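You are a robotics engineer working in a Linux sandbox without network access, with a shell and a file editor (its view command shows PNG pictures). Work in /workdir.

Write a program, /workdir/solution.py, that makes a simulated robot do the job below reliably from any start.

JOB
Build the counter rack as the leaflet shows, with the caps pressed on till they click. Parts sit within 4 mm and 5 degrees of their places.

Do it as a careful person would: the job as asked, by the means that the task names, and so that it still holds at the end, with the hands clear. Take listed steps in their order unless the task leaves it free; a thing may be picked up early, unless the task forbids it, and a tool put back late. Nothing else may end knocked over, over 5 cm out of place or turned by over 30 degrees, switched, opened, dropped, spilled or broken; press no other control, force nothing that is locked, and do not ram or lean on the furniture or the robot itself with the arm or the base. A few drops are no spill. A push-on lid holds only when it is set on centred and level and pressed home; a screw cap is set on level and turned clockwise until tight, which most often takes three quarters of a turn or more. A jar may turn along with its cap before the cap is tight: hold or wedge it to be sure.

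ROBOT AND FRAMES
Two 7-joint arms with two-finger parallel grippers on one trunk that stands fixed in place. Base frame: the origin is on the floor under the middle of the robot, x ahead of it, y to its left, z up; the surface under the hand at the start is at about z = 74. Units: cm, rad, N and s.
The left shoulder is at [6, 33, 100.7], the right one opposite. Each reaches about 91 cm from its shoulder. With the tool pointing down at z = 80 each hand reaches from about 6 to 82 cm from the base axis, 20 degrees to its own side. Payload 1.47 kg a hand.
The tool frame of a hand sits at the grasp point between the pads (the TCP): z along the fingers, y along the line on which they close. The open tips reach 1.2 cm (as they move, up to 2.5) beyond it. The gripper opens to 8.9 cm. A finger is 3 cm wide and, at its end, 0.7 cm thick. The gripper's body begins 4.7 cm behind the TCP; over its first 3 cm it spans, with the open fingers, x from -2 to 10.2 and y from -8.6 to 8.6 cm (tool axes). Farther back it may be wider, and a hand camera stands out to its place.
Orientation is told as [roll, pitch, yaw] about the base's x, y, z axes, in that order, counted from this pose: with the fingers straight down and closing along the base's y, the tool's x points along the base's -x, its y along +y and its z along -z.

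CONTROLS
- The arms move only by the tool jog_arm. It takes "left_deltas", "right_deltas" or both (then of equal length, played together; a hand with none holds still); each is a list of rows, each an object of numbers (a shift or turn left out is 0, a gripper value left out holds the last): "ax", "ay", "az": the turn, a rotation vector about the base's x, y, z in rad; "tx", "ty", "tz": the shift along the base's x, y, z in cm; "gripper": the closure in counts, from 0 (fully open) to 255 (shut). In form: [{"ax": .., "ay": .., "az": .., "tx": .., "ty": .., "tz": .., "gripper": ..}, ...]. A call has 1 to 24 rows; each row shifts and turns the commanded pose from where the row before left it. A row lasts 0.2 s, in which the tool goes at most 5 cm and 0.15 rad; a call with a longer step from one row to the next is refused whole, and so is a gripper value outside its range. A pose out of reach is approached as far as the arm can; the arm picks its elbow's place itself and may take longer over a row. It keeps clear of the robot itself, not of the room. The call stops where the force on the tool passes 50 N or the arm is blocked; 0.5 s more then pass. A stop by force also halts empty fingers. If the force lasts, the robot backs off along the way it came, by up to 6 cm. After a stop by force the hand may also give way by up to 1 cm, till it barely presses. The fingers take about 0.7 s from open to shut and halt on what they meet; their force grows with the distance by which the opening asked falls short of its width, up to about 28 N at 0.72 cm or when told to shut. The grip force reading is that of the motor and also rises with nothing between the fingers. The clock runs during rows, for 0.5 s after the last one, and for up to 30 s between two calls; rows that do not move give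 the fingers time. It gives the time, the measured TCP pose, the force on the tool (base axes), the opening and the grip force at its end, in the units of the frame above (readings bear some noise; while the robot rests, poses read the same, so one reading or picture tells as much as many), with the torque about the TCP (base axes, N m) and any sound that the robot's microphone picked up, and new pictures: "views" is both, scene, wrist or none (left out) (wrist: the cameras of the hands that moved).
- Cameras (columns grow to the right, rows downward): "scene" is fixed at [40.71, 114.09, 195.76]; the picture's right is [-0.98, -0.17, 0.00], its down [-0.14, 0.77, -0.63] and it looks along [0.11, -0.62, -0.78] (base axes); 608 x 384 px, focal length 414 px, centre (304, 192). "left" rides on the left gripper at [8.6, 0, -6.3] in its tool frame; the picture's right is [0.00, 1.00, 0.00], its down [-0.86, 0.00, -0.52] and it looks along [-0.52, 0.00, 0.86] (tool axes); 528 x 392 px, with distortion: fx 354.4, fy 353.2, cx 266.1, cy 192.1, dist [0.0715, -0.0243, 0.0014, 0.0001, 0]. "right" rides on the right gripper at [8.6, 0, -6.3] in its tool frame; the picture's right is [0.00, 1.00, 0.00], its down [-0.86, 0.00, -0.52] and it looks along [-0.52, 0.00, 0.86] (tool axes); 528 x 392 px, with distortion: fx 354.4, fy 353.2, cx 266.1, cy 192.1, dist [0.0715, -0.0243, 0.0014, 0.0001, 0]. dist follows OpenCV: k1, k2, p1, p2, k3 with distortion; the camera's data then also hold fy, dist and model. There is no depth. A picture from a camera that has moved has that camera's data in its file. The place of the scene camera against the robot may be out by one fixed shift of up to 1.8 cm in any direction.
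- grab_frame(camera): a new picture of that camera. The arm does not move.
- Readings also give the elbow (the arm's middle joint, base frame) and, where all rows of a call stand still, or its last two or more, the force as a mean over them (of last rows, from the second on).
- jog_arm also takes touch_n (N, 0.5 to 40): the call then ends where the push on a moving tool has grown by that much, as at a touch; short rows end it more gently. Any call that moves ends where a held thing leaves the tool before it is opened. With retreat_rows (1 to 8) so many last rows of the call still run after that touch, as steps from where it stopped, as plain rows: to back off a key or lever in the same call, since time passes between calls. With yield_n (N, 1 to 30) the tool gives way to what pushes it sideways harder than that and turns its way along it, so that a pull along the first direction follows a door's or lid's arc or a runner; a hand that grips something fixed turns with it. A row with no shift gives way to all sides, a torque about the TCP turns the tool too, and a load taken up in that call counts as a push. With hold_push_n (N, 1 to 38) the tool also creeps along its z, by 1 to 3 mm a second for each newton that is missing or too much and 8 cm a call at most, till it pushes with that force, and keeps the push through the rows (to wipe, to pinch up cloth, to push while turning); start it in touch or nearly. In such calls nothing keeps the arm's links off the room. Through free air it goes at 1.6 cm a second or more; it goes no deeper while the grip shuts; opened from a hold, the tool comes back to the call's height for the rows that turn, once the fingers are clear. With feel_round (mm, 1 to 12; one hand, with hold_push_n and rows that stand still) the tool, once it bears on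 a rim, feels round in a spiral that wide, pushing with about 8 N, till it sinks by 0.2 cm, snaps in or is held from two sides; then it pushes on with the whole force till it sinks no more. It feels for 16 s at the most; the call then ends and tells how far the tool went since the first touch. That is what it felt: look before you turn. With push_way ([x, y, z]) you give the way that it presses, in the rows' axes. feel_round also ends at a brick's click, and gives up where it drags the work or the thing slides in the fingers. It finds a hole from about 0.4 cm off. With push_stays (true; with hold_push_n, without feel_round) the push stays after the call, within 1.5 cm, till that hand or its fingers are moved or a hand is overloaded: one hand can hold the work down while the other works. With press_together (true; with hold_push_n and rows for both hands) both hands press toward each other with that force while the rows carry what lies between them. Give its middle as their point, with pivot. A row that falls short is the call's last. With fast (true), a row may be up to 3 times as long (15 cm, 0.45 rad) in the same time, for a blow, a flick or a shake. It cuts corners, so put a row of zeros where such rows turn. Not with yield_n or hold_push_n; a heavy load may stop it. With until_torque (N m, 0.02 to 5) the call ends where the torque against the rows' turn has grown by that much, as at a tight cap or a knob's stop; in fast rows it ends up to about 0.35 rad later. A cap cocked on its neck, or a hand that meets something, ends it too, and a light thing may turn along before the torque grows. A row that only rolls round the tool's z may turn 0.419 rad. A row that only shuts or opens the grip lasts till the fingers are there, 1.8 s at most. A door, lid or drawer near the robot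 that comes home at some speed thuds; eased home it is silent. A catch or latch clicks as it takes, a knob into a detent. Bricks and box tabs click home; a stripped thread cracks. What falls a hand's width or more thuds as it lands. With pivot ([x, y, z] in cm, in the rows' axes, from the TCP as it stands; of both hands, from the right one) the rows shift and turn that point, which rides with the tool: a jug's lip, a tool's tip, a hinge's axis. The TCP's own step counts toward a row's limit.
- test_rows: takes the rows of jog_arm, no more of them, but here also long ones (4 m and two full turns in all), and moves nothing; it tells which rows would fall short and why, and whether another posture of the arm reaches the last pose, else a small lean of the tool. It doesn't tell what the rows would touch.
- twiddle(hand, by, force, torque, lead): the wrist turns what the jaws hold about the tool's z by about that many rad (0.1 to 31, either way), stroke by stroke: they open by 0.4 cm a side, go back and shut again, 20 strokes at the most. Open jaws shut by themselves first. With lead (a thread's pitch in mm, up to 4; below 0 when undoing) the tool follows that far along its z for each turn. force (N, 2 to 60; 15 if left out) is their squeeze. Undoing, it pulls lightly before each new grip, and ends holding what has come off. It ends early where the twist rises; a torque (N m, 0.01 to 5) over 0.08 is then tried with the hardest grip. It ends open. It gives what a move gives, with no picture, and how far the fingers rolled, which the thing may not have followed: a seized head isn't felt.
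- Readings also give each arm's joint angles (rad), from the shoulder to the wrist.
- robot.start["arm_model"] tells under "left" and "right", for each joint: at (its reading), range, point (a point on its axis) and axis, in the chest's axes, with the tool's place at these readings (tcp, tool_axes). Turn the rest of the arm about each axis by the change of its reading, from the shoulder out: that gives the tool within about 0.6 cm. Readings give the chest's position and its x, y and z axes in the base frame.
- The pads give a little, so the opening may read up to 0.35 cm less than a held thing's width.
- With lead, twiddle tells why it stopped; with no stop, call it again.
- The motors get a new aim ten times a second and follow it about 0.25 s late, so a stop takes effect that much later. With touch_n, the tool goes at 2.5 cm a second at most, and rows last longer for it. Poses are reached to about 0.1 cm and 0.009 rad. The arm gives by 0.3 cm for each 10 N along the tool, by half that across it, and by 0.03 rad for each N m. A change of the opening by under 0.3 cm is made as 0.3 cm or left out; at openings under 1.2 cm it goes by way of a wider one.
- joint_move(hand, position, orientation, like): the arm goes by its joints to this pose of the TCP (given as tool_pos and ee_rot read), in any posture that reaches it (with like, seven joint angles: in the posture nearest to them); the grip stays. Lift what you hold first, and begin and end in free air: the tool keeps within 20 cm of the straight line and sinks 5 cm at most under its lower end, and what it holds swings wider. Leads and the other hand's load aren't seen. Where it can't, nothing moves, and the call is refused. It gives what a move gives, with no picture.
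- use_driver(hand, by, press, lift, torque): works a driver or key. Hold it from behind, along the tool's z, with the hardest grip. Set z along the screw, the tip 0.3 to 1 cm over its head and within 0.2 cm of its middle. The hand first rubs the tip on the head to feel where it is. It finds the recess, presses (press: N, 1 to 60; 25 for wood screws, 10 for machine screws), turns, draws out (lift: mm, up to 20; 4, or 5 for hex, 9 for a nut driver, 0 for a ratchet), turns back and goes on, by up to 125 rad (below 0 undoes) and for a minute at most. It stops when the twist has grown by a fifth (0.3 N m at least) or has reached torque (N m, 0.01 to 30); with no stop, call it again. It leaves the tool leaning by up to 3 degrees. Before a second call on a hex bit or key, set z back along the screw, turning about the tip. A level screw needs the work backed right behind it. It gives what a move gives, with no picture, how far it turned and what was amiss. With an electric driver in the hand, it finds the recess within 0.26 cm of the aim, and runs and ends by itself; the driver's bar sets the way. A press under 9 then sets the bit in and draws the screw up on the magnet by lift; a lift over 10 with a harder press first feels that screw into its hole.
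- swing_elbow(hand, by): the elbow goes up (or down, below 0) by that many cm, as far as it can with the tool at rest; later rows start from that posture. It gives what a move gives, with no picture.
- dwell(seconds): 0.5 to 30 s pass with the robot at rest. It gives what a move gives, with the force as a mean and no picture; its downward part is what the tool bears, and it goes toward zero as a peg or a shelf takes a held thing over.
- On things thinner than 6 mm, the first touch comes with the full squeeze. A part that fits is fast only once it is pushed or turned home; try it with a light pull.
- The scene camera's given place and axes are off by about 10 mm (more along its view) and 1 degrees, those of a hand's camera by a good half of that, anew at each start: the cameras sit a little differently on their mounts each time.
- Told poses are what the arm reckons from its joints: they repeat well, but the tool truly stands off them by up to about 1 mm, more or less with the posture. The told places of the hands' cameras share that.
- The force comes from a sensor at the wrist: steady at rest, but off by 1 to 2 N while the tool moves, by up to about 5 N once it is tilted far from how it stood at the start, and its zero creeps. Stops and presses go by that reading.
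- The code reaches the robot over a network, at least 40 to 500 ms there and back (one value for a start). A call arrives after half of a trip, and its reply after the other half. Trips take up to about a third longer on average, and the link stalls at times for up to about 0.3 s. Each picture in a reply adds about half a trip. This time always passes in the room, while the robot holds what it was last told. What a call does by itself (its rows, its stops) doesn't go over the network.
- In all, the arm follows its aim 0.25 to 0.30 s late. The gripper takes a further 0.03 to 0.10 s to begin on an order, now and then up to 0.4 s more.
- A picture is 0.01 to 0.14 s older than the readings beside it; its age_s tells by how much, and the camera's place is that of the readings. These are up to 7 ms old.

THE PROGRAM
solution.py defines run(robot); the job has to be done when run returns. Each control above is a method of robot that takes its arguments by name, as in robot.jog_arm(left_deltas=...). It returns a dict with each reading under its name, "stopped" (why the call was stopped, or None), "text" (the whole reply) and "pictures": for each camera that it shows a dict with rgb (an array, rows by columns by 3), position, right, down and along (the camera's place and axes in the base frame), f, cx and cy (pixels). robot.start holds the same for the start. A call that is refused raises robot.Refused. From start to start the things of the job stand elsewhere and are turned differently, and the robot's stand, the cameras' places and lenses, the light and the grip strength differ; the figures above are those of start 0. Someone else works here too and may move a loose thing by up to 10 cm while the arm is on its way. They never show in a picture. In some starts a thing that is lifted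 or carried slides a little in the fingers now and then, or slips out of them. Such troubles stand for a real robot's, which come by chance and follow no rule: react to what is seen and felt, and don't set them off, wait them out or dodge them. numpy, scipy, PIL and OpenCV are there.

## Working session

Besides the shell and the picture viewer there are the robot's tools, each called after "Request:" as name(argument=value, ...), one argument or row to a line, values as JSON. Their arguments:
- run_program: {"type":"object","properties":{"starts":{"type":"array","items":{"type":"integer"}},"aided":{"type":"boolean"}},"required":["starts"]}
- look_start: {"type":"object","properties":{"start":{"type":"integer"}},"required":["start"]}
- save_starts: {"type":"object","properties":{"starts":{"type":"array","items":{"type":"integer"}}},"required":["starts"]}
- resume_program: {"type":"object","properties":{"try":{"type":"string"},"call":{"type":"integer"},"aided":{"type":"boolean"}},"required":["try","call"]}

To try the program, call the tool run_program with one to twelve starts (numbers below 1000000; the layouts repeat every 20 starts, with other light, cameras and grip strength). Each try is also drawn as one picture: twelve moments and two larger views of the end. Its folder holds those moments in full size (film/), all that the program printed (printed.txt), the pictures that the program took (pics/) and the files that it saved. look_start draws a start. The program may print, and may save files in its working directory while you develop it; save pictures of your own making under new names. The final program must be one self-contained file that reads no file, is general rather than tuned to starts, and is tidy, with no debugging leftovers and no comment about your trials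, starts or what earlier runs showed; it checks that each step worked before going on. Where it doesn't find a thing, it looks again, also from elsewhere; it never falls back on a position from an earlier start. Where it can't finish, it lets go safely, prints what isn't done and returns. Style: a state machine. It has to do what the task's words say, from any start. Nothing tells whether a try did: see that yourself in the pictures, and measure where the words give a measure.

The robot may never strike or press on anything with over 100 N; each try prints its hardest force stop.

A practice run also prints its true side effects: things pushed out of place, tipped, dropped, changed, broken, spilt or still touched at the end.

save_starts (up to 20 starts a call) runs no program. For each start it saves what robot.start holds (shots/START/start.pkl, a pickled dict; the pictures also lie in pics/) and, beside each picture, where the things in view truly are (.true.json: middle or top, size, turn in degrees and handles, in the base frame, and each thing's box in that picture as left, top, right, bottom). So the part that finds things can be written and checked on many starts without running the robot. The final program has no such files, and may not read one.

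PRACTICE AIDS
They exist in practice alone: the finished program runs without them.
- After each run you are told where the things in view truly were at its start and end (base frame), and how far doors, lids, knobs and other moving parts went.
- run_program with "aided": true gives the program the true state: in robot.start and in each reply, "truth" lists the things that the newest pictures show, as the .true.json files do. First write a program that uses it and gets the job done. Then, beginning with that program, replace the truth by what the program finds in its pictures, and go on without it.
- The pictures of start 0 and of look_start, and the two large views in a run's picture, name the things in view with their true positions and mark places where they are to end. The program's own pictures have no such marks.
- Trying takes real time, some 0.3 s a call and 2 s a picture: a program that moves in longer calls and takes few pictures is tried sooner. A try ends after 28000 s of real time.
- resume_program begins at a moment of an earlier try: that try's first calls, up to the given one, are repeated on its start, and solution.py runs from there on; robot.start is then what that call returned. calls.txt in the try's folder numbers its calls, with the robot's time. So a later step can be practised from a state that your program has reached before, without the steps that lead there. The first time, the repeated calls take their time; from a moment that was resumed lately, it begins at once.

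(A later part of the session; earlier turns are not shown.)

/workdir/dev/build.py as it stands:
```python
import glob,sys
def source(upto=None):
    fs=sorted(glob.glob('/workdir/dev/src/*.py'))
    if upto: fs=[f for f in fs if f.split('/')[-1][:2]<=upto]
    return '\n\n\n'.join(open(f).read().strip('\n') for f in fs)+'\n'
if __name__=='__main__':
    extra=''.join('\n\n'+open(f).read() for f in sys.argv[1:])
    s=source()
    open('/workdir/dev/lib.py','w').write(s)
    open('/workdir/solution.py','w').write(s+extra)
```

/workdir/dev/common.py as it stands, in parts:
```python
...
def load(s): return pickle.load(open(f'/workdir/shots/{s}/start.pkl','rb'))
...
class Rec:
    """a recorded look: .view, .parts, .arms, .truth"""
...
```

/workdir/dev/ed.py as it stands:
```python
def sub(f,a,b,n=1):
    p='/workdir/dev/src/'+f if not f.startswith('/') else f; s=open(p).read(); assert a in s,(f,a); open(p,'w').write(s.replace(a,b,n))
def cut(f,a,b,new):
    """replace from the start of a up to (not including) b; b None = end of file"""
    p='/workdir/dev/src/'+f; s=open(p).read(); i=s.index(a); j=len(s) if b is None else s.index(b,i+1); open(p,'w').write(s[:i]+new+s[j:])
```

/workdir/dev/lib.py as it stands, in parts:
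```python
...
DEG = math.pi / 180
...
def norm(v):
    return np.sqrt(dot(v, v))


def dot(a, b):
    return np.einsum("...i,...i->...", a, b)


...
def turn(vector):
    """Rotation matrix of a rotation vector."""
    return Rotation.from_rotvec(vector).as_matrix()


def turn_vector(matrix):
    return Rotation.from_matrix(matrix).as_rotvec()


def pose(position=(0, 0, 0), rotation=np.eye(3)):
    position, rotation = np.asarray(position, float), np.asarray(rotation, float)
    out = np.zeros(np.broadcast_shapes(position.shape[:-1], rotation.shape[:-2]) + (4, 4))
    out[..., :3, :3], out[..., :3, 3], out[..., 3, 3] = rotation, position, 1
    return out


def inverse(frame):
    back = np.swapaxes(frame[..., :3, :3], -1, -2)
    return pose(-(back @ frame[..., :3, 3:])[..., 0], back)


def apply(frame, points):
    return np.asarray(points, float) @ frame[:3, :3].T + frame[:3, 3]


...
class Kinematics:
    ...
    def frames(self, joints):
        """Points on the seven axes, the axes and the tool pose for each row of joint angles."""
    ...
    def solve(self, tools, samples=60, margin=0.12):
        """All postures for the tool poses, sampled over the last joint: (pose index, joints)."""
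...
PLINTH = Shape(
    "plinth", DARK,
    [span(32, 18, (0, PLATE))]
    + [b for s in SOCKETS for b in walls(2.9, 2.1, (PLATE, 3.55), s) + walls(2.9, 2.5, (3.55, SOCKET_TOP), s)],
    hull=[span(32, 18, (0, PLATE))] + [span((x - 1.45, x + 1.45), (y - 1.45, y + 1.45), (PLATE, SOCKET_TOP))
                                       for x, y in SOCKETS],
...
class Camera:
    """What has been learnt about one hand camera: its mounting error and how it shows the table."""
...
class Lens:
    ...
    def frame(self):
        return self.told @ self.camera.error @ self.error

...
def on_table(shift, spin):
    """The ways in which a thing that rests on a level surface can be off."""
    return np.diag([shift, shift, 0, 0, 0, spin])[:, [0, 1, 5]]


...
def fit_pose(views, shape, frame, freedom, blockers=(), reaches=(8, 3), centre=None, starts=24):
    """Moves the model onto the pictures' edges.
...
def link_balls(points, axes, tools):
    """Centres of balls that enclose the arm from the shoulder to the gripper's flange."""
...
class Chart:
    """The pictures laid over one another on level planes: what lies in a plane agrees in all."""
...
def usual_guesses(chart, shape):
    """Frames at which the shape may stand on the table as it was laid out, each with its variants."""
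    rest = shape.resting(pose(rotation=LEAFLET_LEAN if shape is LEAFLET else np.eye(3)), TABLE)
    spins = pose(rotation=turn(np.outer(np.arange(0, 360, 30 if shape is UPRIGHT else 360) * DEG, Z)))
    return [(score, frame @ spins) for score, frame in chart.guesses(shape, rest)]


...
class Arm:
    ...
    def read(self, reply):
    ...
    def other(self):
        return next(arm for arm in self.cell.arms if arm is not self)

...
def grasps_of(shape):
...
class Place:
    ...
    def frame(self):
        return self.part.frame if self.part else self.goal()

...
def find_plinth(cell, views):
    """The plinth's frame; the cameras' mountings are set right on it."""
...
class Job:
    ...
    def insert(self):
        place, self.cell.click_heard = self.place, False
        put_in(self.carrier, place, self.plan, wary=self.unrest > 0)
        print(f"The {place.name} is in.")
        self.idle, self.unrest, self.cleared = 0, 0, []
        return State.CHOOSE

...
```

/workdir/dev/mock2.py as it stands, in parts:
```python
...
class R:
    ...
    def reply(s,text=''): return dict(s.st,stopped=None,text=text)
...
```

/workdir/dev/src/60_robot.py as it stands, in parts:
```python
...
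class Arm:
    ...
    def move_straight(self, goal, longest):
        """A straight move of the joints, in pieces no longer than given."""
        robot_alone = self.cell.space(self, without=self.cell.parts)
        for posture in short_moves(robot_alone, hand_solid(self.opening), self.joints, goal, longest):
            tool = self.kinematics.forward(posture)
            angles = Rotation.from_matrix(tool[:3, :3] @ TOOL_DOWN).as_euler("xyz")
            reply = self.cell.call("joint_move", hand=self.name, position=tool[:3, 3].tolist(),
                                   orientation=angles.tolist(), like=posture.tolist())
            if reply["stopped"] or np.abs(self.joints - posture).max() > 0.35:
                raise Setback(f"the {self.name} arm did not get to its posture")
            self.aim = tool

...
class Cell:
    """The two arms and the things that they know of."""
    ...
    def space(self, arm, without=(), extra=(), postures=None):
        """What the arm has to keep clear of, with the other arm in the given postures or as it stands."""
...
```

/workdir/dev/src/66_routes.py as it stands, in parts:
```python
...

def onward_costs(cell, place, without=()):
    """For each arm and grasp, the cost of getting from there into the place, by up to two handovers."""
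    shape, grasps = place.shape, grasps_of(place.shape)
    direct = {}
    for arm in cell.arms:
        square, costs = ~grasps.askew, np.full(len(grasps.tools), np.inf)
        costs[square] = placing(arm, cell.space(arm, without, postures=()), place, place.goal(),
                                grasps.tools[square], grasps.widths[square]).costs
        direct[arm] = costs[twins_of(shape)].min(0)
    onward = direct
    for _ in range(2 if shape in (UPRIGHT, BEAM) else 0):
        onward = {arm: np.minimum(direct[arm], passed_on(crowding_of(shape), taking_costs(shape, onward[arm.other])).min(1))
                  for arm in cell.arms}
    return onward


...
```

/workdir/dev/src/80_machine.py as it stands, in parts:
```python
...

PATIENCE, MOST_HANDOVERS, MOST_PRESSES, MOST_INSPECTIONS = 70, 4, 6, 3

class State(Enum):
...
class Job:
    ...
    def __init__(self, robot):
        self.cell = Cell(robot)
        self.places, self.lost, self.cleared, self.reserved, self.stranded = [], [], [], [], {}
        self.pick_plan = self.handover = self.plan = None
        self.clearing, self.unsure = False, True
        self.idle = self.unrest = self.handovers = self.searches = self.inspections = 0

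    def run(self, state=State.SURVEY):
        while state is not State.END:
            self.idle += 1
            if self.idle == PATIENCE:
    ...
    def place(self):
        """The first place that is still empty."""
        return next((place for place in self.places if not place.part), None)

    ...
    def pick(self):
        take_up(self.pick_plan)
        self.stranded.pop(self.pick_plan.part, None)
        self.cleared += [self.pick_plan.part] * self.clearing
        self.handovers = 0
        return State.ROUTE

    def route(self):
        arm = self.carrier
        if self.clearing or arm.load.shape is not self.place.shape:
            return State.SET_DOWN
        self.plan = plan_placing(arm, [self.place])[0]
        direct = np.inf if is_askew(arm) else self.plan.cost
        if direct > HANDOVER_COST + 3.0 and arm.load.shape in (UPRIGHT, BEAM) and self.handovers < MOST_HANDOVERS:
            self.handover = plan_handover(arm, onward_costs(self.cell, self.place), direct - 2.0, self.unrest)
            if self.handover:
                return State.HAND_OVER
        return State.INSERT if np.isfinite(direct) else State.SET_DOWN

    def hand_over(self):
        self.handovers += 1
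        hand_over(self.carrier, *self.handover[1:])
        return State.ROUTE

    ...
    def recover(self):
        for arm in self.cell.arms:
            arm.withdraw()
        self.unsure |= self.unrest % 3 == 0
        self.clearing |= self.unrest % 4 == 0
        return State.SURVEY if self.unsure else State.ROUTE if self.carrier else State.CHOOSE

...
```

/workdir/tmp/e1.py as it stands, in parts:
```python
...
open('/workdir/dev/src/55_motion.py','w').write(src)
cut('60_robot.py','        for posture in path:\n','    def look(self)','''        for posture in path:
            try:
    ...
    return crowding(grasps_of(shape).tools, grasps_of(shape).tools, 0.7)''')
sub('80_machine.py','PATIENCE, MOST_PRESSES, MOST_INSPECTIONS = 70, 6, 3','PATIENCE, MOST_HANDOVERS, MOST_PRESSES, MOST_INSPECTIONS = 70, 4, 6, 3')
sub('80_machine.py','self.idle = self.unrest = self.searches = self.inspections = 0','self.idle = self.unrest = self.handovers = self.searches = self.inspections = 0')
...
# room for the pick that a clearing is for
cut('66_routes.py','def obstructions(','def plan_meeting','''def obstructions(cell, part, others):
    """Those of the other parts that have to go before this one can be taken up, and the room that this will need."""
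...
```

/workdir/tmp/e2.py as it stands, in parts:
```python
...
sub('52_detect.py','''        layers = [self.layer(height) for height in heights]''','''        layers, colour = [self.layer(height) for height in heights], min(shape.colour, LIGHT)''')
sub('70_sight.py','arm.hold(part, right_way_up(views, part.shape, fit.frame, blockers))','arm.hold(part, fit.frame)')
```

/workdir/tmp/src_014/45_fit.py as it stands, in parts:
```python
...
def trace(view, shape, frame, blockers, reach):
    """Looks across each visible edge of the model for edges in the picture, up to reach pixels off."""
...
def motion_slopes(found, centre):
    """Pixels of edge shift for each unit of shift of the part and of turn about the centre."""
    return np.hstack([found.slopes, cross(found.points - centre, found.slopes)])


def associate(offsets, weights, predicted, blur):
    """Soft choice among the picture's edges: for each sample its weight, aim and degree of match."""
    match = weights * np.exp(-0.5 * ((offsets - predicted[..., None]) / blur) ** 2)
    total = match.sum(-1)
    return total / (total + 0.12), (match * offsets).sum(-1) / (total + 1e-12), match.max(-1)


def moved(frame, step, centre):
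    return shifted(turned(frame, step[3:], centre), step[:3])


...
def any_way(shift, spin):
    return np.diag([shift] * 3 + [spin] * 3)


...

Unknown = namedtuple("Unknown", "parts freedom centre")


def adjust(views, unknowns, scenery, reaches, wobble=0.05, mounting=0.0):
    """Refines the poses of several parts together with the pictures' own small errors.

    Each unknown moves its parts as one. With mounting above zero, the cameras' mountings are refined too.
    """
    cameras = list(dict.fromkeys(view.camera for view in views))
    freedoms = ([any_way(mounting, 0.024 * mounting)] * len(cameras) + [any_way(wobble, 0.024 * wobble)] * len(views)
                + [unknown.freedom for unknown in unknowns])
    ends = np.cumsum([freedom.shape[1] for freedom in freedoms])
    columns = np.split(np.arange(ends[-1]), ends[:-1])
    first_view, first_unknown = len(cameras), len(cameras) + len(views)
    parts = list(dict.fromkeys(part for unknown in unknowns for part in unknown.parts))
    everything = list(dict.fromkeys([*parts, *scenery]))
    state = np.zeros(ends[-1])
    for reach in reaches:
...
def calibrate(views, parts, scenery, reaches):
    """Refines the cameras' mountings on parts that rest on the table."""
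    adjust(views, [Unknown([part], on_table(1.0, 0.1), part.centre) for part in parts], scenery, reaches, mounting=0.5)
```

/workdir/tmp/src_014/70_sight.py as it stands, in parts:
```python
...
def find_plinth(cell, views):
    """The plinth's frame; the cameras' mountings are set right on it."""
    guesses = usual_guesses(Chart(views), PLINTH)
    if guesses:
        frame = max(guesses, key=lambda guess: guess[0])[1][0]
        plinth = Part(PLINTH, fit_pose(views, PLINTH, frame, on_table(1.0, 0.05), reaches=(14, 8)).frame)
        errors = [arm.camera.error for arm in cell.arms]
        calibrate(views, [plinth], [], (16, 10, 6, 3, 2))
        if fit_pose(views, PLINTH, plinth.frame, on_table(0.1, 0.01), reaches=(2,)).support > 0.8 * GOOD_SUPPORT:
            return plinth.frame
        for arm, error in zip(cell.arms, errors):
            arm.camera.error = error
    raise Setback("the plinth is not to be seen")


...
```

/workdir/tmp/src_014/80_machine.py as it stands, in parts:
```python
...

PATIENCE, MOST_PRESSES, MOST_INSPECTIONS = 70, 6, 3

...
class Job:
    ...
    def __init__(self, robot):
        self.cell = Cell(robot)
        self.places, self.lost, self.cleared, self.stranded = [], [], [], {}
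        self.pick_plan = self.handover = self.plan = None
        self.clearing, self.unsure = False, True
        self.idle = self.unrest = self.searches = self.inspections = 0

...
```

View /workdir/tmp/a.png

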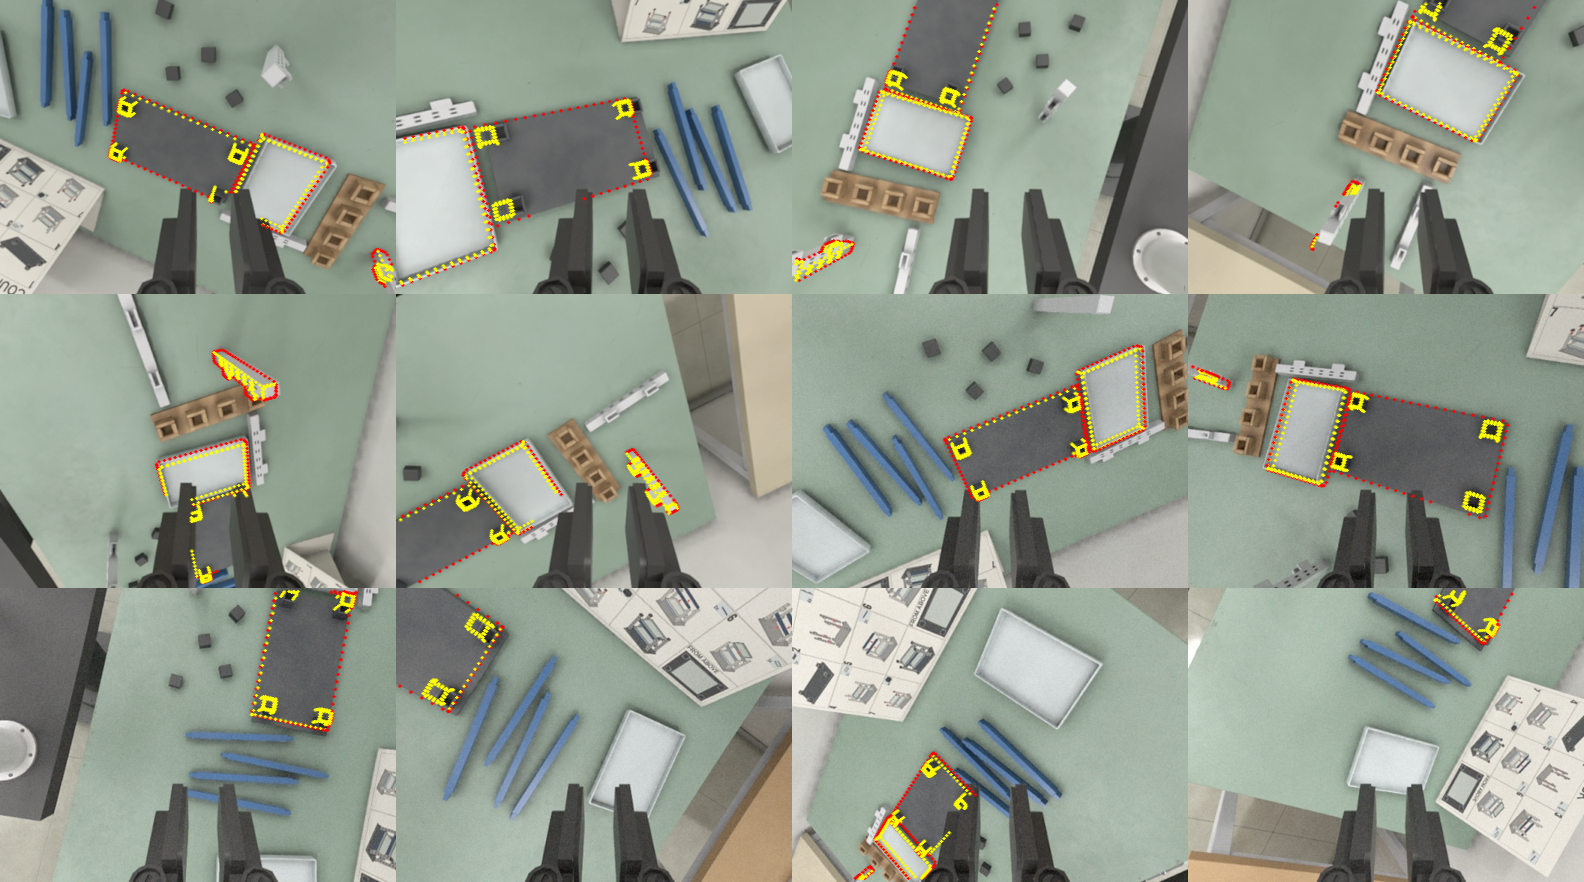

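```bash
cd /workdir && cat dev/src/40_camera.py | sed -n 1,112p; cat > tmp/ce.py <<'E'
import sys,os,glob; sys.path.insert(0,'/workdir/dev')
from common import *; import lib as L; from lib import *
np.set_printoptions(precision=2,suppress=True,linewidth=200)
E=[]
for run in sorted(glob.glob('runs/01[34]*')+glob.glob('runs/02[1-9]*')):
    ns=sorted(int(x[:-4]) for x in os.listdir(run+'/rec'))
    e=[[np.r_[x['error'][:3,3],turn_vector(x['error'][:3,:3])/DEG] for x in pickle.load(open(f'{run}/rec/{n}.pkl','rb'))['arms'].values()] for n in (ns[12],ns[-1])]
    print(run[5:],e[1][0],e[1][1],'drift',np.abs(np.array(e[1])-e[0]).max(0)); E+=e[1]
print(np.mean(E,0),np.std(E,0))
E
python3 tmp/ce.py
```

```text
# --------------------------------------------------------------------------------------
# Pictures
# --------------------------------------------------------------------------------------

def ramp(value, low, high):
    return np.clip((value - low) / (high - low), 0, 1)


def sample(image, pixels):
    """Bilinear look-up at pixel places given as rows by columns by 2."""
    return cv2.remap(image, np.asarray(pixels, np.float32), None, cv2.INTER_LINEAR, borderMode=cv2.BORDER_REPLICATE)


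class Camera:
    """What has been learnt about one hand camera: its mounting error and how it shows the table."""

    def __init__(self):
        self.error = pose()
        self.table_tone = np.array([0.14, 0.0, 4.9])

    def classify(self, rgb):
        """For each pixel, how much it looks blue, dark, wooden, light, and light with a cool tint."""
        logs = np.log(cv2.GaussianBlur(rgb.astype(np.float32), (0, 0), 0.7) + 8)
        red, green, blue = cv2.split(logs)
        tone = cv2.merge([green - (red + blue) / 2, (blue - red) / 2, (red + green + blue) / 3])
        coarse = cv2.blur(tone, (5, 5))[::4, ::4].reshape(-1, 3)
        table = coarse[(coarse[:, 0] > 0.085) & (np.abs(coarse[:, 1]) < 0.16) & (coarse[:, 2] > 3.9)]
        if len(table) > 0.04 * len(coarse):
            self.table_tone = np.array([*np.median(table[:, :2], 0), np.percentile(table[:, 2], 55)])
        greenness, blueness, brightness = cv2.split(tone - self.table_tone.astype(np.float32))
        blue, wood = ramp(blueness, 0.12, 0.24), ramp(-blueness, 0.12, 0.22)
        green = (1 - blue - wood) * ramp(greenness / self.table_tone[0], -0.6, -0.3) * ramp(brightness, -1.0, -0.75)
        plain = 1 - blue - wood - green
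        dark, light = plain * ramp(-brightness, 0.17, 0.37), plain * ramp(brightness, -0.52, -0.32)
        glare = ramp(rgb.max(-1), 243, 253)
        cool = light * ((1 - glare) * ramp(cv2.GaussianBlur(blueness, (0, 0), 1.1), -0.018, 0.0) + 0.5 * glare)
        return [layer.astype(np.float32) for layer in (blue, dark, wood, light, cool)]


def pierces(start, ends, boxes):
    """Whether the lines from one start to the ends pass through any of the boxes."""
    rays = ends - start
    rays = np.where(np.abs(rays) < 1e-9, 1e-9, rays)[:, None]
    a, b = (boxes[:, :, 0] - start) / rays, (boxes[:, :, 1] - start) / rays
    enter, leave = np.minimum(a, b).max(2), np.maximum(a, b).min(2)
    return ((enter < leave) & (enter < 1) & (leave > 0)).any(1)


class Lens:
    """The geometry of a picture: where it was taken and how points project into it."""

    def __init__(self, told, focal, centre, distortion, size, camera, blockers=()):
        self.told, self.focal, self.centre, self.distortion, self.size = told, focal, centre, distortion, size
        self.camera, self.blockers, self.error = camera, list(blockers), pose()

    @property
    def frame(self):
        return self.told @ self.camera.error @ self.error

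    def project(self, points):
        """Pixel places of points; points behind or far beside the camera land outside the picture."""
        local = apply(inverse(self.frame), points)
        depth = np.maximum(local[..., 2], 0.5)
        x, y = np.clip(local[..., 0] / depth, -3, 3), np.clip(local[..., 1] / depth, -3, 3)
        k1, k2, p1, p2, k3 = self.distortion
        r2 = np.minimum(x * x + y * y, 1.2)
        gain = 1 + r2 * (k1 + r2 * (k2 + r2 * k3))
        pixels = np.stack([x * gain + 2 * p1 * x * y + p2 * (r2 + 2 * x * x),
                           y * gain + 2 * p2 * x * y + p1 * (r2 + 2 * y * y)], -1) * self.focal + self.centre
        return np.where(local[..., 2:] > 0.5, pixels, -5000.0)

    def holds(self, pixels, margin=2):
        return ((pixels > margin) & (pixels < self.size - 1 - margin)).all(-1)

    def unblocked(self, points, blockers=()):
        """Whether each point is in plain sight; a blocker is a frame with boxes in it."""
        eye = self.frame[:3, 3]
        free = np.ones(len(points), bool)
        if not len(points):
            return free
        middle = points.mean(0)
        ray, spread = middle - eye, norm(points - middle).max()
        for frame, boxes in [*self.blockers, *blockers]:
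            low, high = boxes[:, :, 0].min(0), boxes[:, :, 1].max(0)
            offset = apply(frame, (low + high) / 2) - eye
            if norm(offset - np.clip(offset @ ray / (ray @ ray), 0, 1) * ray) < spread + norm(high - low) / 2:
                back = inverse(frame)
                free[free] = ~pierces(apply(back, eye), apply(back, points[free]), boxes)
        return free


class View(Lens):
    """A picture with its colour classes."""

    def __init__(self, picture, camera, blockers=()):
        axes = np.stack([picture["right"], picture["down"], picture["along"]], 1)
        self.rgb = np.ascontiguousarray(np.asarray(picture["rgb"])[..., :3], np.float32)
        super().__init__(pose(picture["position"], Rotation.from_matrix(axes).as_matrix()),
                         np.array([picture["f"], picture.get("fy", picture["f"])]),
                         np.array([picture["cx"], picture["cy"]]) - 0.5,
                         np.array(picture.get("dist", np.zeros(5)), float),
                         np.array(self.rgb.shape[1::-1]), camera, blockers)
        self.classes = camera.classify(self.rgb)

    def cover(self, blockers):
        """Which pixels the boxes cover."""
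        mask = np.zeros(self.rgb.shape[:2], np.uint8)
        for frame, boxes in blockers:
            for pixels in self.project(apply(frame, box_corners(boxes))):
                if pixels.min() > -4000:
                    cv2.fillConvexPoly(mask, cv2.convexHull(pixels.astype(np.int32)), 1)
        return mask
013_start0 [-0.15  0.31 -0.19  0.33  0.79  0.24] [ 0.2  -0.41 -0.36 -0.26  0.08  0.17] drift [0. 0. 0. 0. 0. 0.]
013_start12 [-0.01 -0.52  0.56 -0.13  0.2  -0.77] [ 0.44 -0.65 -0.12  0.18  0.02 -0.21] drift [0. 0. 0. 0. 0. 0.]
013_start18 [-0.28 -0.46  0.32  0.28 -0.37  0.13] [-0.3   0.26  0.94 -0.69  0.26 -0.64] drift [0.09 0.01 0.12 0.01 0.07 0.05]
013_start2 [ 0.15 -0.05 -0.17  0.27  0.19 -0.45] [-0.15 -0.85  1.02  0.28  0.2   0.32] drift [0.04 0.11 0.07 0.02 0.1  0.01]
013_start6 [-1.06 -0.27 -0.07  0.4   0.04 -0.07] [ 0.02 -0.34 -0.14 -0.15  0.02  0.16] drift [0.09 0.05 0.07 0.05 0.07 0.06]
013_start9 [-0.39 -0.37 -0.71 -0.15 -0.44 -0.34] [ 0.05 -0.   -0.2   0.39  0.6  -0.03] drift [0.13 0.41 0.17 0.43 0.11 0.03]
014_start21 [ 0.12  0.13 -0.64 -0.03  0.18  0.06] [ 0.32  0.01  0.94 -0.12  0.31  0.12] drift [0. 0. 0. 0. 0. 0.]
014_start23 [-0.17 -1.1  -0.35 -0.37  0.51 -0.3 ] [ 0.27 -0.67 -0.54 -0.55 -0.07  0.14] drift [0.13 0.91 0.14 0.34 0.03 0.23]
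014_start27 [ 0.3   0.13 -0.64 -0.19  0.62 -0.23] [ 0.02  0.06 -0.75  0.03 -0.13 -0.5 ] drift [0.13 0.06 0.13 0.06 0.1  0.09]
014_start34 [-0.06  0.23 -0.15 -0.01 -0.33  0.03] [ 0.18 -0.07  0.33 -0.27 -0.18 -0.08] drift [0.25 0.25 0.04 0.21 0.26 0.03]
021_start24 [ 0.33  0.64 -0.6   0.23 -0.12 -0.08] [ 0.37  0.57 -0.36  0.02  0.5   0.13] drift [0. 0. 0. 0. 0. 0.]
021_start25 [-0.1  -0.03  0.1   0.37 -0.    0.08] [-0.03 -0.6  -1.04 -0.34  0.75 -0.05] drift [0.22 0.12 0.09 0.08 0.17 0.06]
021_start35 [-0.74 -0.19 -0.46  0.1  -0.16 -0.23] [-0.03 -1.09 -1.83 -0.38 -0.37 -0.37] drift [0.91 0.46 1.17 0.56 0.62 0.47]
021_start37 [-0.15 -0.86  1.09  0.07  0.02  0.32] [-0.23  0.07 -1.   -0.13 -0.64  0.02] drift [0. 0. 0. 0. 0. 0.]
021_start39 [-0.37 -0.33 -0.6   0.09  0.18 -0.4 ] [ 0.05 -0.36 -0.48 -0.45 -0.16 -0.57] drift [0. 0. 0. 0. 0. 0.]
021_start43 [ 0.02  0.39 -0.97 -0.    0.23 -0.08] [-0.27 -0.04 -0.09  0.35  0.1  -0.17] drift [0.06 0.05 0.12 0.06 0.08 0.08]
[-0.05 -0.2  -0.22 -0.03  0.09 -0.11] [0.31 0.44 0.64 0.29 0.34 0.28]
```

```bash
cd /workdir && python3 - <<'E'
import sys; sys.path.insert(0,'/workdir/dev')
from ed import *
# look-ahead without the loads; no handover limit
sub('66_routes.py','def onward_costs(cell, place, without=()):','def onward_costs(cell, place):')
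sub('66_routes.py','''    shape, grasps = place.shape, grasps_of(place.shape)
    direct = {}
''','''    shape, grasps, loads = place.shape, grasps_of(place.shape), [arm.load for arm in cell.arms]
    direct = {}
''')
sub('66_routes.py','cell.space(arm, without, postures=()), place','cell.space(arm, loads, postures=()), place')
sub('80_machine.py','PATIENCE, MOST_HANDOVERS, MOST_PRESSES, MOST_INSPECTIONS = 70, 4, 6, 3','PATIENCE, MOST_PRESSES, MOST_INSPECTIONS = 70, 6, 3')
sub('80_machine.py','self.idle = self.unrest = self.handovers = self.searches','self.idle = self.unrest = self.searches')
sub('80_machine.py','        self.handovers = 0\n','')
sub('80_machine.py',' and self.handovers < MOST_HANDOVERS:',':')
sub('80_machine.py','        self.handovers += 1\n','')
sub('80_machine.py','self.clearing |= self.unrest % 4 == 0','self.clearing ^= self.unrest % 4 == 0')
sub('60_robot.py','''            if reply["stopped"] or np.abs(self.joints - posture).max() > 0.35:''','''            if reply["stopped"] or norm(self.balls - link_balls(*self.kinematics.frames(posture))[0]).max() > 6.0:''')
E
python3 dev/build.py; cat > tmp/cb.py <<'E'
"""calibration benchmark: cb.py part nparts trials"""
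import sys,os,glob,time; sys.path.insert(0,'/workdir/dev')
from common import *; import lib as L; from lib import *
np.set_printoptions(precision=2,suppress=True,linewidth=200)
part,nparts,trials=map(int,sys.argv[1:4])
vec=lambda e: np.r_[e[:3,3],turn_vector(e[:3,:3])/DEG]
for run in sorted(glob.glob('runs/01[34]*')+glob.glob('runs/021*'))[part::nparts]:
    ns=sorted(int(x[:-4]) for x in os.listdir(run+'/rec')); last=pickle.load(open(f'{run}/rec/{ns[-1]}.pkl','rb'))
    cams={'left':Camera(),'right':Camera()}; V=[Rec(run[5:],n,cams).view for n in ns[:12]]
    class Rb: start=load(int(run.split('start')[1])%20); Refused=Exception
    cell=Cell(Rb()); rng=np.random.default_rng(1); out=[]; t=time.time()
    for x in cell.arms: x.camera=cams[x.name]
    for k in range(trials):
        for h in cams:
            d=rng.normal(0,1.25,6)*(.45,.45,.7,.006,.006,.006)
            cams[h].error=last['arms'][h]['error']@pose(d[:3],turn(d[3:])) if k else pose()
        for v in V: v.error=pose()
        try:
            f=find_plinth(cell,V); s=fit_pose(V,PLINTH,f,on_table(.1,.01),reaches=(2,)).support
            e=max(norm(apply(cams[h].error,(0,0,50))-apply(last['arms'][h]['error'],(0,0,50))) for h in cams)
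            out.append('%.2f/%.1f'%(s,e))
        except Setback: out.append('none')
    print(run[5:],' '.join(out),'%.1fs'%((time.time()-t)/trials),flush=True)
E
export OMP_NUM_THREADS=1 OPENBLAS_NUM_THREADS=1; (python3 tmp/cb.py 0 2 8 > tmp/ma.txt 2>&1 & python3 tmp/cb.py 1 2 8 > tmp/mb.txt 2>&1; wait); cat tmp/ma.txt tmp/mb.txt | sort
```

```text
013_start0 0.60/0.1 0.60/0.1 0.42/0.9 0.61/0.1 0.61/0.1 0.61/0.1 0.61/0.1 0.61/0.1 2.7s
013_start12 0.61/0.1 0.61/0.1 0.50/1.3 0.61/0.1 0.60/0.2 0.59/0.2 0.61/0.2 0.61/0.1 2.8s
013_start18 0.55/0.1 0.55/0.1 0.49/0.4 0.55/0.1 0.55/0.1 0.55/0.2 0.55/0.1 0.55/0.1 2.6s
013_start2 0.62/0.1 0.62/0.1 0.39/0.9 0.62/0.1 0.62/0.1 0.62/0.2 0.62/0.1 0.62/0.2 2.7s
013_start6 0.62/0.1 0.62/0.1 0.38/1.3 0.62/0.1 0.62/0.1 0.62/0.1 0.62/0.1 0.62/0.1 2.4s
013_start9 0.62/0.2 0.62/0.2 0.45/1.0 0.62/0.2 0.62/0.2 0.62/0.3 0.62/0.2 0.62/0.2 2.5s
014_start21 0.64/0.1 0.64/0.1 0.55/0.4 0.64/0.1 0.64/0.1 0.64/0.1 0.64/0.1 0.64/0.1 2.5s
014_start23 0.60/0.8 0.60/0.8 0.37/1.6 0.60/0.8 0.60/0.8 0.60/0.8 0.60/0.8 0.60/0.8 2.5s
014_start27 0.57/0.1 0.57/0.1 0.41/1.5 0.57/0.1 0.57/0.1 0.57/0.1 0.57/0.1 0.57/0.1 2.5s
014_start34 0.61/0.1 0.61/0.1 0.42/1.2 0.60/0.0 0.61/0.0 0.61/0.1 0.61/0.0 0.61/0.0 2.6s
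021_start24 0.58/0.1 0.59/0.2 0.39/1.1 0.58/0.2 0.58/0.1 0.58/0.2 0.58/0.1 0.58/0.2 2.3s
021_start25 0.57/0.1 0.57/0.1 0.39/1.2 0.57/0.1 0.57/0.1 0.57/0.1 0.57/0.1 0.57/0.1 2.5s
021_start35 0.30/1.6 0.53/0.1 0.35/1.2 0.53/0.1 0.53/0.1 0.53/0.1 0.53/0.1 0.53/0.1 2.6s
021_start37 0.60/0.1 0.61/0.1 0.39/1.1 0.61/0.1 0.60/0.1 0.60/0.1 0.60/0.1 0.61/0.1 2.5s
021_start39 0.61/0.1 0.61/0.1 0.55/0.2 0.61/0.1 0.61/0.1 0.61/0.1 0.61/0.1 0.61/0.1 2.4s
021_start43 0.56/0.2 0.56/0.2 0.34/1.2 0.56/0.2 0.56/0.2 0.56/0.1 0.56/0.2 0.56/0.2 2.3s
```

```bash
cd /workdir && python3 - <<'E'
import sys; sys.path.insert(0,'/workdir/dev')
from ed import *
cut('45_fit.py','def adjust(views',None,'''def best_step(blocks, state, steps, blurs):
    """Lets each of the first steps settle on the edges, ever more sharply, and returns the one that ends best."""
    for blur in blurs:
        information, pull, scores = np.tile(np.eye(len(state)), (len(steps), 1, 1)), np.tile(-state, (len(steps), 1)), 0.0
        for used, slopes, found in blocks:
            share, aim, match = associate(found.offsets, found.weights, steps[:, used] @ slopes.T, blur)
            weighted = slopes.T * share[:, None] / (1.5 * blur) ** 2
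            information[:, used[:, None], used] += weighted @ slopes
            pull[:, used] += dot(weighted, aim[:, None])
            scores = scores + match.sum(1)
        steps = np.linalg.solve(information, pull[..., None])[..., 0]
    return steps[np.argmax(scores)]


def adjust(views, unknowns, scenery, reaches, wobble=0.05, mounting=0.0, starts=1):
    """Refines the poses of several parts together with the pictures' own small errors.

    Each unknown moves its parts as one. With mounting above zero, the cameras' mountings are refined too.
    """
    cameras = list(dict.fromkeys(view.camera for view in views))
    freedoms = ([mounting * MOUNTING_ERROR] * len(cameras) + [any_way(wobble, 0.024 * wobble)] * len(views)
                + [unknown.freedom for unknown in unknowns])
    ends = np.cumsum([freedom.shape[1] for freedom in freedoms])
    columns = np.split(np.arange(ends[-1]), ends[:-1])
    first_view, first_unknown = len(cameras), len(cameras) + len(views)
    parts = list(dict.fromkeys(part for unknown in unknowns for part in unknown.parts))
    everything = list(dict.fromkeys([*parts, *scenery]))
    state, random = np.zeros(ends[-1]), np.random.default_rng(0)
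    for reach in reaches:
        blocks = []
        for (number, view), part in itertools.product(enumerate(views, first_view), parts):
            found = trace(view, part.shape, part.frame, [other.blocker for other in everything if other is not part], reach)
            if found:
                eye = -motion_slopes(found, view.frame[:3, 3]) @ np.kron(np.eye(2), view.frame[:3, :3])
                motions = {cameras.index(view.camera): eye, number: eye}
                motions.update((k, motion_slopes(found, unknown.centre))
                               for k, unknown in enumerate(unknowns, first_unknown) if part in unknown.parts)
                blocks.append((np.concatenate([columns[k] for k in motions]),
                               np.hstack([motion @ freedoms[k] for k, motion in motions.items()]), found))
        steps = np.linspace(0, 1.5, starts)[:, None] * random.normal(size=(starts, len(state)))
        step = best_step(blocks, state, steps, np.geomspace(max(0.4 * reach, 0.9), 0.7, 7 if starts == 1 else 12))
        state = state + step
        changes = [freedom @ step[used] for freedom, used in zip(freedoms, columns)]
        for owner, change in zip([*cameras, *views], changes):
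            owner.error = owner.error @ pose(change[:3], turn(change[3:]))
        for unknown, change in zip(unknowns, changes[first_unknown:]):
            for part in unknown.parts:
                part.frame = moved(part.frame, change, unknown.centre)


def calibrate(views, parts, scenery, reaches, starts=1):
    """Refines the cameras' mountings on parts that rest on the table."""
    adjust(views, [Unknown([part], on_table(1.0, 0.03), part.centre) for part in parts], scenery, reaches, mounting=1.0, starts=starts)
''')
sub('45_fit.py','''Unknown = namedtuple("Unknown", "parts freedom centre")
''','''Unknown = namedtuple("Unknown", "parts freedom centre")
MOUNTING_ERROR = np.diag([0.5, 0.5, 0.8, 0.008, 0.008, 0.008])
''')
s=open('tmp/cb.py').read()
s=s.replace("rng=np.random.default_rng(1)","rng=np.random.default_rng(int(run.split('start')[1]))").replace("rng.normal(0,1.25,6)","rng.normal(0,1.7,6)")
s=s.replace("vec=lambda","""oc=L.calibrate; M=sys.argv[4]
def cal(views,parts,sc,reaches):
    if M=='twice': oc(views,parts,sc,(24,16)); oc(views,parts,sc,(16,10,6,3,2))
    if M=='multi': oc(views,parts,sc,(20,20),16); oc(views,parts,sc,(10,6,3,2))
    if M=='multi3': oc(views,parts,sc,(24,),16); oc(views,parts,sc,(16,),16); oc(views,parts,sc,(10,6,3,2))
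    if M=='base': oc(views,parts,sc,reaches)
L.calibrate=cal
vec=lambda""")
s=s.replace("last=pickle.load(open(f'{run}/rec/{ns[-1]}.pkl','rb'))","last=pickle.load(open(f'{run}/rec/{ns[-1 if \"35\" in run else 12]}.pkl','rb'))")
s=s.replace("out.append('%.2f/%.1f'%(s,e))","out.append('%.2f/%.1f'%(s,e) if e>.3 else '.')").replace("print(run[5:],' '.join(out),'%.1fs'%((time.time()-t)/trials),flush=True)","print(' '.join(out),end=' | ',flush=True)")
s+="print('%.1fs'%((time.time()-t)/trials))\n"
open('tmp/cb.py','w').write(s)
E
python3 dev/build.py; export OMP_NUM_THREADS=1 OPENBLAS_NUM_THREADS=1; ( (python3 tmp/cb.py 0 1 4 base; python3 tmp/cb.py 0 1 4 twice) > tmp/ma.txt 2>&1 & python3 tmp/cb.py 0 1 4 multi3 > tmp/mb.txt 2>&1; wait); cat tmp/ma.txt tmp/mb.txt
```

```text
. 0.44/2.5 . 0.33/1.3 | . . . . | . . . 0.35/1.3 | . . . . | . . . . | . 0.43/1.0 . . | . 0.56/0.4 . . | . . . . | . . 0.51/0.9 . | . . . . | . . 0.50/0.7 0.27/1.3 | . . . . | 0.30/1.6 . . . | . . . . | . . . . | . 0.46/0.4 . 0.47/0.4 | 2.5s
. . . . | . . . . | . . . . | . . . . | . . . . | . . . . | . . . . | . . . . | . . . . | . . . . | . . . . | . . . . | . . . . | . . . . | . . . . | . . . . | 2.7s
. . . . | . . . . | . . . . | . . . . | . . . . | . . . . | . . . . | . . . . | . . . . | . . . . | . . . . | . . . . | . . . . | . . . . | . . . . | . . . . | 2.8s
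```

```bash
cd /workdir && cp tmp/src_014/45_fit.py dev/src/45_fit.py && python3 - <<'E'
import sys; sys.path.insert(0,'/workdir/dev')
from ed import *
sub('45_fit.py','''Unknown = namedtuple("Unknown", "parts freedom centre")
''','''Unknown = namedtuple("Unknown", "parts freedom centre")
MOUNTING_ERROR = np.diag([0.5, 0.5, 0.8, 0.008, 0.008, 0.008])
''')
sub('45_fit.py','[any_way(mounting, 0.024 * mounting)] * len(cameras)','[camera.doubt * mounting * MOUNTING_ERROR for camera in cameras]')
sub('45_fit.py','wobble=0.05, mounting=0.0):','wobble=0.05, mounting=False):')
sub('45_fit.py','With mounting above zero, the','With mounting, the')
sub('45_fit.py','on_table(1.0, 0.1), part.centre) for part in parts], scenery, reaches, mounting=0.5)','on_table(1.0, 0.03), part.centre) for part in parts], scenery, reaches, mounting=True)')
sub('40_camera.py','''        self.error = pose()
        self.table_tone''','''        self.error, self.doubt = pose(), 1.0
        self.table_tone''')
sub('40_camera.py','its mounting error and how it shows the table.','its mounting error, the doubt left in that, and how it shows the table.')
sub('80_machine.py','''        self.unsure = False
        return State.ROUTE if self.carrier else State.CHOOSE

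    def choose''','''        self.unsure = False
        for arm in cell.arms:
            arm.camera.doubt = 0.03
        return State.ROUTE if self.carrier else State.CHOOSE

    def choose''')
s=open('tmp/cb.py').read()
s=s.replace("    if M=='base'","    if M=='long': oc(views,parts,sc,(26,20,16,12,8,5,3,2))\n    if M=='base'").replace('rng.normal(0,1.7,6)','rng.normal(0,2.0,6)')
open('tmp/cb.py','w').write(s)
E
python3 dev/build.py; export OMP_NUM_THREADS=1 OPENBLAS_NUM_THREADS=1; ( python3 tmp/cb.py 0 1 9 twice > tmp/ma.txt 2>&1 & python3 tmp/cb.py 0 1 9 long > tmp/mb.txt 2>&1; wait); cat tmp/ma.txt tmp/mb.txt | sed 's/\. //g'
```

```text
| 0.54/0.7 | | | 0.55/0.7 | | none none | | 0.52/0.9 | | none | | | | | | 2.7s
| | | | | | none none | | | | none | | | | | | 2.4s
```

```bash
cd /workdir && python3 - <<'E'
import sys; sys.path.insert(0,'/workdir/dev')
from ed import *
sub('70_sight.py','(16, 10, 6, 3, 2))','(26, 20, 16, 12, 8, 5, 3, 2))')
s=open('tmp/cb.py').read()
s=s.replace("except Setback: out.append('none')","except Setback: out.append('none'+str([(round(float(x),2),f[0][:2,3]) for x,f in sorted(usual_guesses(Chart(V),PLINTH),key=lambda g:-g[0])[:2]])+str([vec(inverse(last['arms'][h]['error'])@cams[h].error) for h in cams])+run)")
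s=s.replace("[part::nparts]","[part:nparts]")
open('tmp/cb.py','w').write(s)
E
python3 dev/build.py; export OMP_NUM_THREADS=1 OPENBLAS_NUM_THREADS=1; ( python3 tmp/cb.py 6 7 9 base > tmp/ma.txt 2>&1 & python3 tmp/cb.py 10 11 9 base > tmp/mb.txt 2>&1; wait); cat tmp/ma.txt tmp/mb.txt | sed 's/\. //g'; N=131; dev/sl 021_start35 100 185 200 "move"
```

```text
none[(0.47, array([ 83.17, -61.83]))][array([-1.53, -1.41,  2.18,  0.67,  1.5 ,  0.83]), array([-0.92,  1.16,  0.88,  0.15, -0.56,  0 ])]runs/014_start21 none[][array([-1.28, -0.09, -0.38,  0.68, -1.3 , -0.27]), array([-0.12,  1.28, -1.52, -2.02, -0.95,  0.18])]runs/014_start21 | 3.1s
none[][array([-0.28, -0.02, -1.76,  0.38, -0.69, -0.48]), array([-0.96, -0.44,  0.38,  1.93, -1.89,  0.56])]runs/021_start24 | 2.7s
101 load [98, 101] [-.01 .07 -.04] [.3 -.1 0] sup .52 n 221
102 work [-.04 .06 .01] [.3 0 .1] err [-.1 .2 .05] tilt .3/0 err [-.1 .16 0] tilt .0/0
103 jog L [-.02 .05 .06 -.01 0 0] -> [72.44 14.38 93.32] F [-.7 .2 -1.7] op 2.0 
104 jog L [0 0 -6.3] -> [72.54 14.36 87.43] F [-.8 .7 -.5] op 2.0 STOP stopped in row 21 (left hand 
104 settle True height .07 -> .07 to end [-.02 .01 -.07] [0 -.1 0]
105 jog L G166 -> [72.54 14.36 87.43] F [-.7 .5 -.5] op 3.12 
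106 jog L [-.04 5.71 5.61] -> [72.37 20.07 93.01] F [-.5 .1 -.6] op 3.12 
109 seated [107, 109] [0 -.01 .12] [-.2 .1 0] misfit .13 err [-.1 .14 .17] tilt .2/0
109 pick left upright [70.48 52.24 84.91] cost 4.5 at [.87 0 17.] z [-.87 0 -.5] y [0 -1. 0] 2.0
114 jog L G94 -> [71.39 44.46 95.16] F [.7 -.7 -.7] op 5.64 
115 loose upright [-.05 -.22 -.19] [0 0 .3] sup .49 n 80 err [.02 -.08 .02] tilt .2/0
116 jog L [-.35 2.53 -1.79] -> [71.05 47.05 93.37] F [.5 -.8 -.6] op 5.64 
117 jog L [-.52 4.13 -2.4] -> [70.52 51.19 90.91] F [.8 -.7 -.7] op 5.64 
118 jog L G255 -> [70.53 51.15 90.92] F [.7 -.7 -.6] op 2.0 
119 jog L [0 0 4.5] -> [70.51 51.16 95.49] F [1. -.7 -2.1] op 2.0 
119 put left far right upright [72.38 -13.39 75.2] cost 3.2 drop .0 z [0 -.87 -.5]
126 jog L [0 0 -3.5] -> [72.38 -12.51 98.26] F [-.8 .3 -2.] op 2.04 
131 !! INSERT the upright is not to be seen in the fingers sup .15 n 193
132 jog L [0 0 3.5] -> [72.36 -12.5 101.69] F [-.6 .1 -2.] op 2.04 
132 put left far right upright [72.45 -13.4 75.2] cost 2.1 drop .0 z [0 -.87 -.5]
136 !! INSERT the upright is not to be seen in the fingers sup .25 n 200
136 put left far right upright [72.47 -13.41 75.2] cost 2.1 drop .0 z [0 -.87 -.5]
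141 load [138, 141] [-1.32 -10.98 3.16] [-40.2 4.4 -1.7] sup .43 n 234
142 work [-1.31 -10.92 3.18] [-40.1 4.4 -1.6] err [.45 3.4 4.34] tilt 40.3/40 err [-.03 .08 0] tilt .0/0
142 !! INSERT the upright has slid in the fingers sup .43 n 234
142 SURVEY cpu 92
161 OTHER POSTURE [-.04 .37 .35 1.13 -.47 1.35 .06] [-.83 -.05 .22 1.45 .16 1.49 1.06] [-.53 -.05 -.07 1.46 .15 1.49 1.07]
165 faint upright [55.73 55.52 75.] [149, 151, 155, 161, 163, 165] sup .00 n 0 
165 stock [149, 165]
165 handover from left at [-.97 0 10.06] z [.97 0 -.26] y [0 -1. 0]
171 load [168, 171] [.88 -.69 -3.27] [5.1 -4.6 3.3] sup .53 n 206
172 work [.92 -.6 -3.32] [5.4 -4.3 3.6] err [.5 1.79 2.13] tilt 39.3/39
172 !! HAND_OVER the upright has slid in the fingers sup .53 n 206
172 put left table [42.97 22.15 74.] cost .7 drop .0 z [-.38 .26 -.89]
180 load [176, 180] [-.25 -.01 -2.72] [.1 0 -1.6] sup .54 n 172
181 work [-.17 .03 -2.77] [.3 .1 -1.] err [.04 .11 .04] tilt .2/0
181 !! SET_DOWN the upright has slid in the fingers sup .54 n 172
181 put left table [43.34 20.05 74.] cost .1 drop .0 z [-.37 .27 -.89]
```

```bash
cd /workdir && dev/sl 021_start35 119 128 200; dev/sl 021_start37 219 229 200; grep "work\b" runs/021*/log.txt runs/014*/log.txt | python3 -c "
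import sys,re
for l in sys.stdin:
    m=re.findall(r'\[([-\d\.\s e]+)\]',l.split('work')[1]); a=[[float(x) for x in k.split()] for k in m[:2]]
    if max(map(abs,a[0]))>1.0 or max(map(abs,a[1]))>5: print(l.split('/')[1],l.split('[')[1].split()[0],a)
"
```

```text
119 jog L [0 0 4.5] -> [70.51 51.16 95.49] F [1. -.7 -2.1] op 2.0 
119 put left far right upright [72.38 -13.39 75.2] cost 3.2 drop .0 z [0 -.87 -.5]
120 move L -> [69.35 30.37 101.66] F [.4 0 -1.3] op 2.0 
121 move L -> [61.16 8.17 113.28] F [-.4 .3 -1.2] op 2.04 
122 move L -> [66.58 -5.12 107.42] F [-.5 .9 -1.5] op 2.08 
123 move L -> [69.34 -9.69 104.75] F [-.1 .3 -1.4] op 2.08 
124 move L -> [70.83 -11.29 103.31] F [-.7 .1 -2.] op 2.08 
125 move L -> [72.36 -12.53 101.72] F [-.5 .2 -2.1] op 2.04 
126 jog L [0 0 -3.5] -> [72.38 -12.51 98.26] F [-.8 .3 -2.] op 2.04 
127 move R -> [56.72 -12.32 115.09] F [.9 -.8 -1.4] op 1.48 
128 move R -> [59.27 -19.86 91.39] F [.7 -1.2 -.9] op 1.48 
219 jog R [0 0 4.5] -> [59.99 -31.1 81.83] F [-.1 .2 -1.8] op 1.4 
219 handover from right at [.41 1.54 0] z [-.26 -.97 0] y [0 0 -1.]
220 move R -> [61.74 -28.81 91.86] F [-.4 .3 -1.7] op 1.4 
221 move R -> [59.98 -25.38 101.3] F [-.2 .1 -2.] op 1.4 
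222 move R -> [55.31 -21.04 110.12] F [-.3 .1 -1.8] op 1.4 
223 move R -> [48.12 -16.63 118.26] F [-.3 .2 -1.7] op 1.4 
224 move R -> [47.07 -11.49 112.26] F [-.4 .1 -1.9] op 1.4 
225 move R -> [44.42 -6.75 106.31] F [0 .1 -1.9] op 1.4 
226 move R -> [40.16 -2.72 100.28] F [.1 0 -1.8] op 1.4 
227 move R -> [34.54 .17 94.36] F [0 .2 -1.4] op 1.4 
228 move L -> [49.89 25.21 115.58] F [-.2 .2 -.1] op 1.44 
229 move L -> [49.01 5.91 110.57] F [-.7 .6 .3] op 1.44 
021_start24 46 [[-0.03, 0.07, -0.04], [5.4, -4.8, 0.2]]
021_start25 832 [[0.03, 0.09, 0.11], [-0.0, -8.3, 0.1]]
021_start35 142 [[-1.31, -10.92, 3.18], [-40.1, 4.4, -1.6]]
021_start35 172 [[0.92, -0.6, -3.32], [5.4, -4.3, 3.6]]
021_start35 181 [[-0.17, 0.03, -2.77], [0.3, 0.1, -1.0]]
021_start35 660 [[0.02, -1.38, -0.02], [0.1, 1.4, 0.0]]
021_start37 234 [[-3.42, -1.02, 0.79], [-2.5, -0.5, 0.7]]
021_start37 279 [[-0.14, -1.53, -1.43], [0.2, 1.4, 1.4]]
021_start39 82 [[0.19, 0.18, 0.25], [-0.7, -0.3, -179.2]]
021_start39 100 [[0.25, 0.13, 0.01], [-79.7, 156.7, 35.3]]
021_start43 161 [[-1.7, -0.03, -0.61], [0.1, 6.1, 0.1]]
014_start34 71 [[0.06, 1.14, 0.04], [3.0, 0.1, -0.5]]
014_start34 419 [[-0.02, -0.05, 0.57], [5.4, -1.1, -0.1]]
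```

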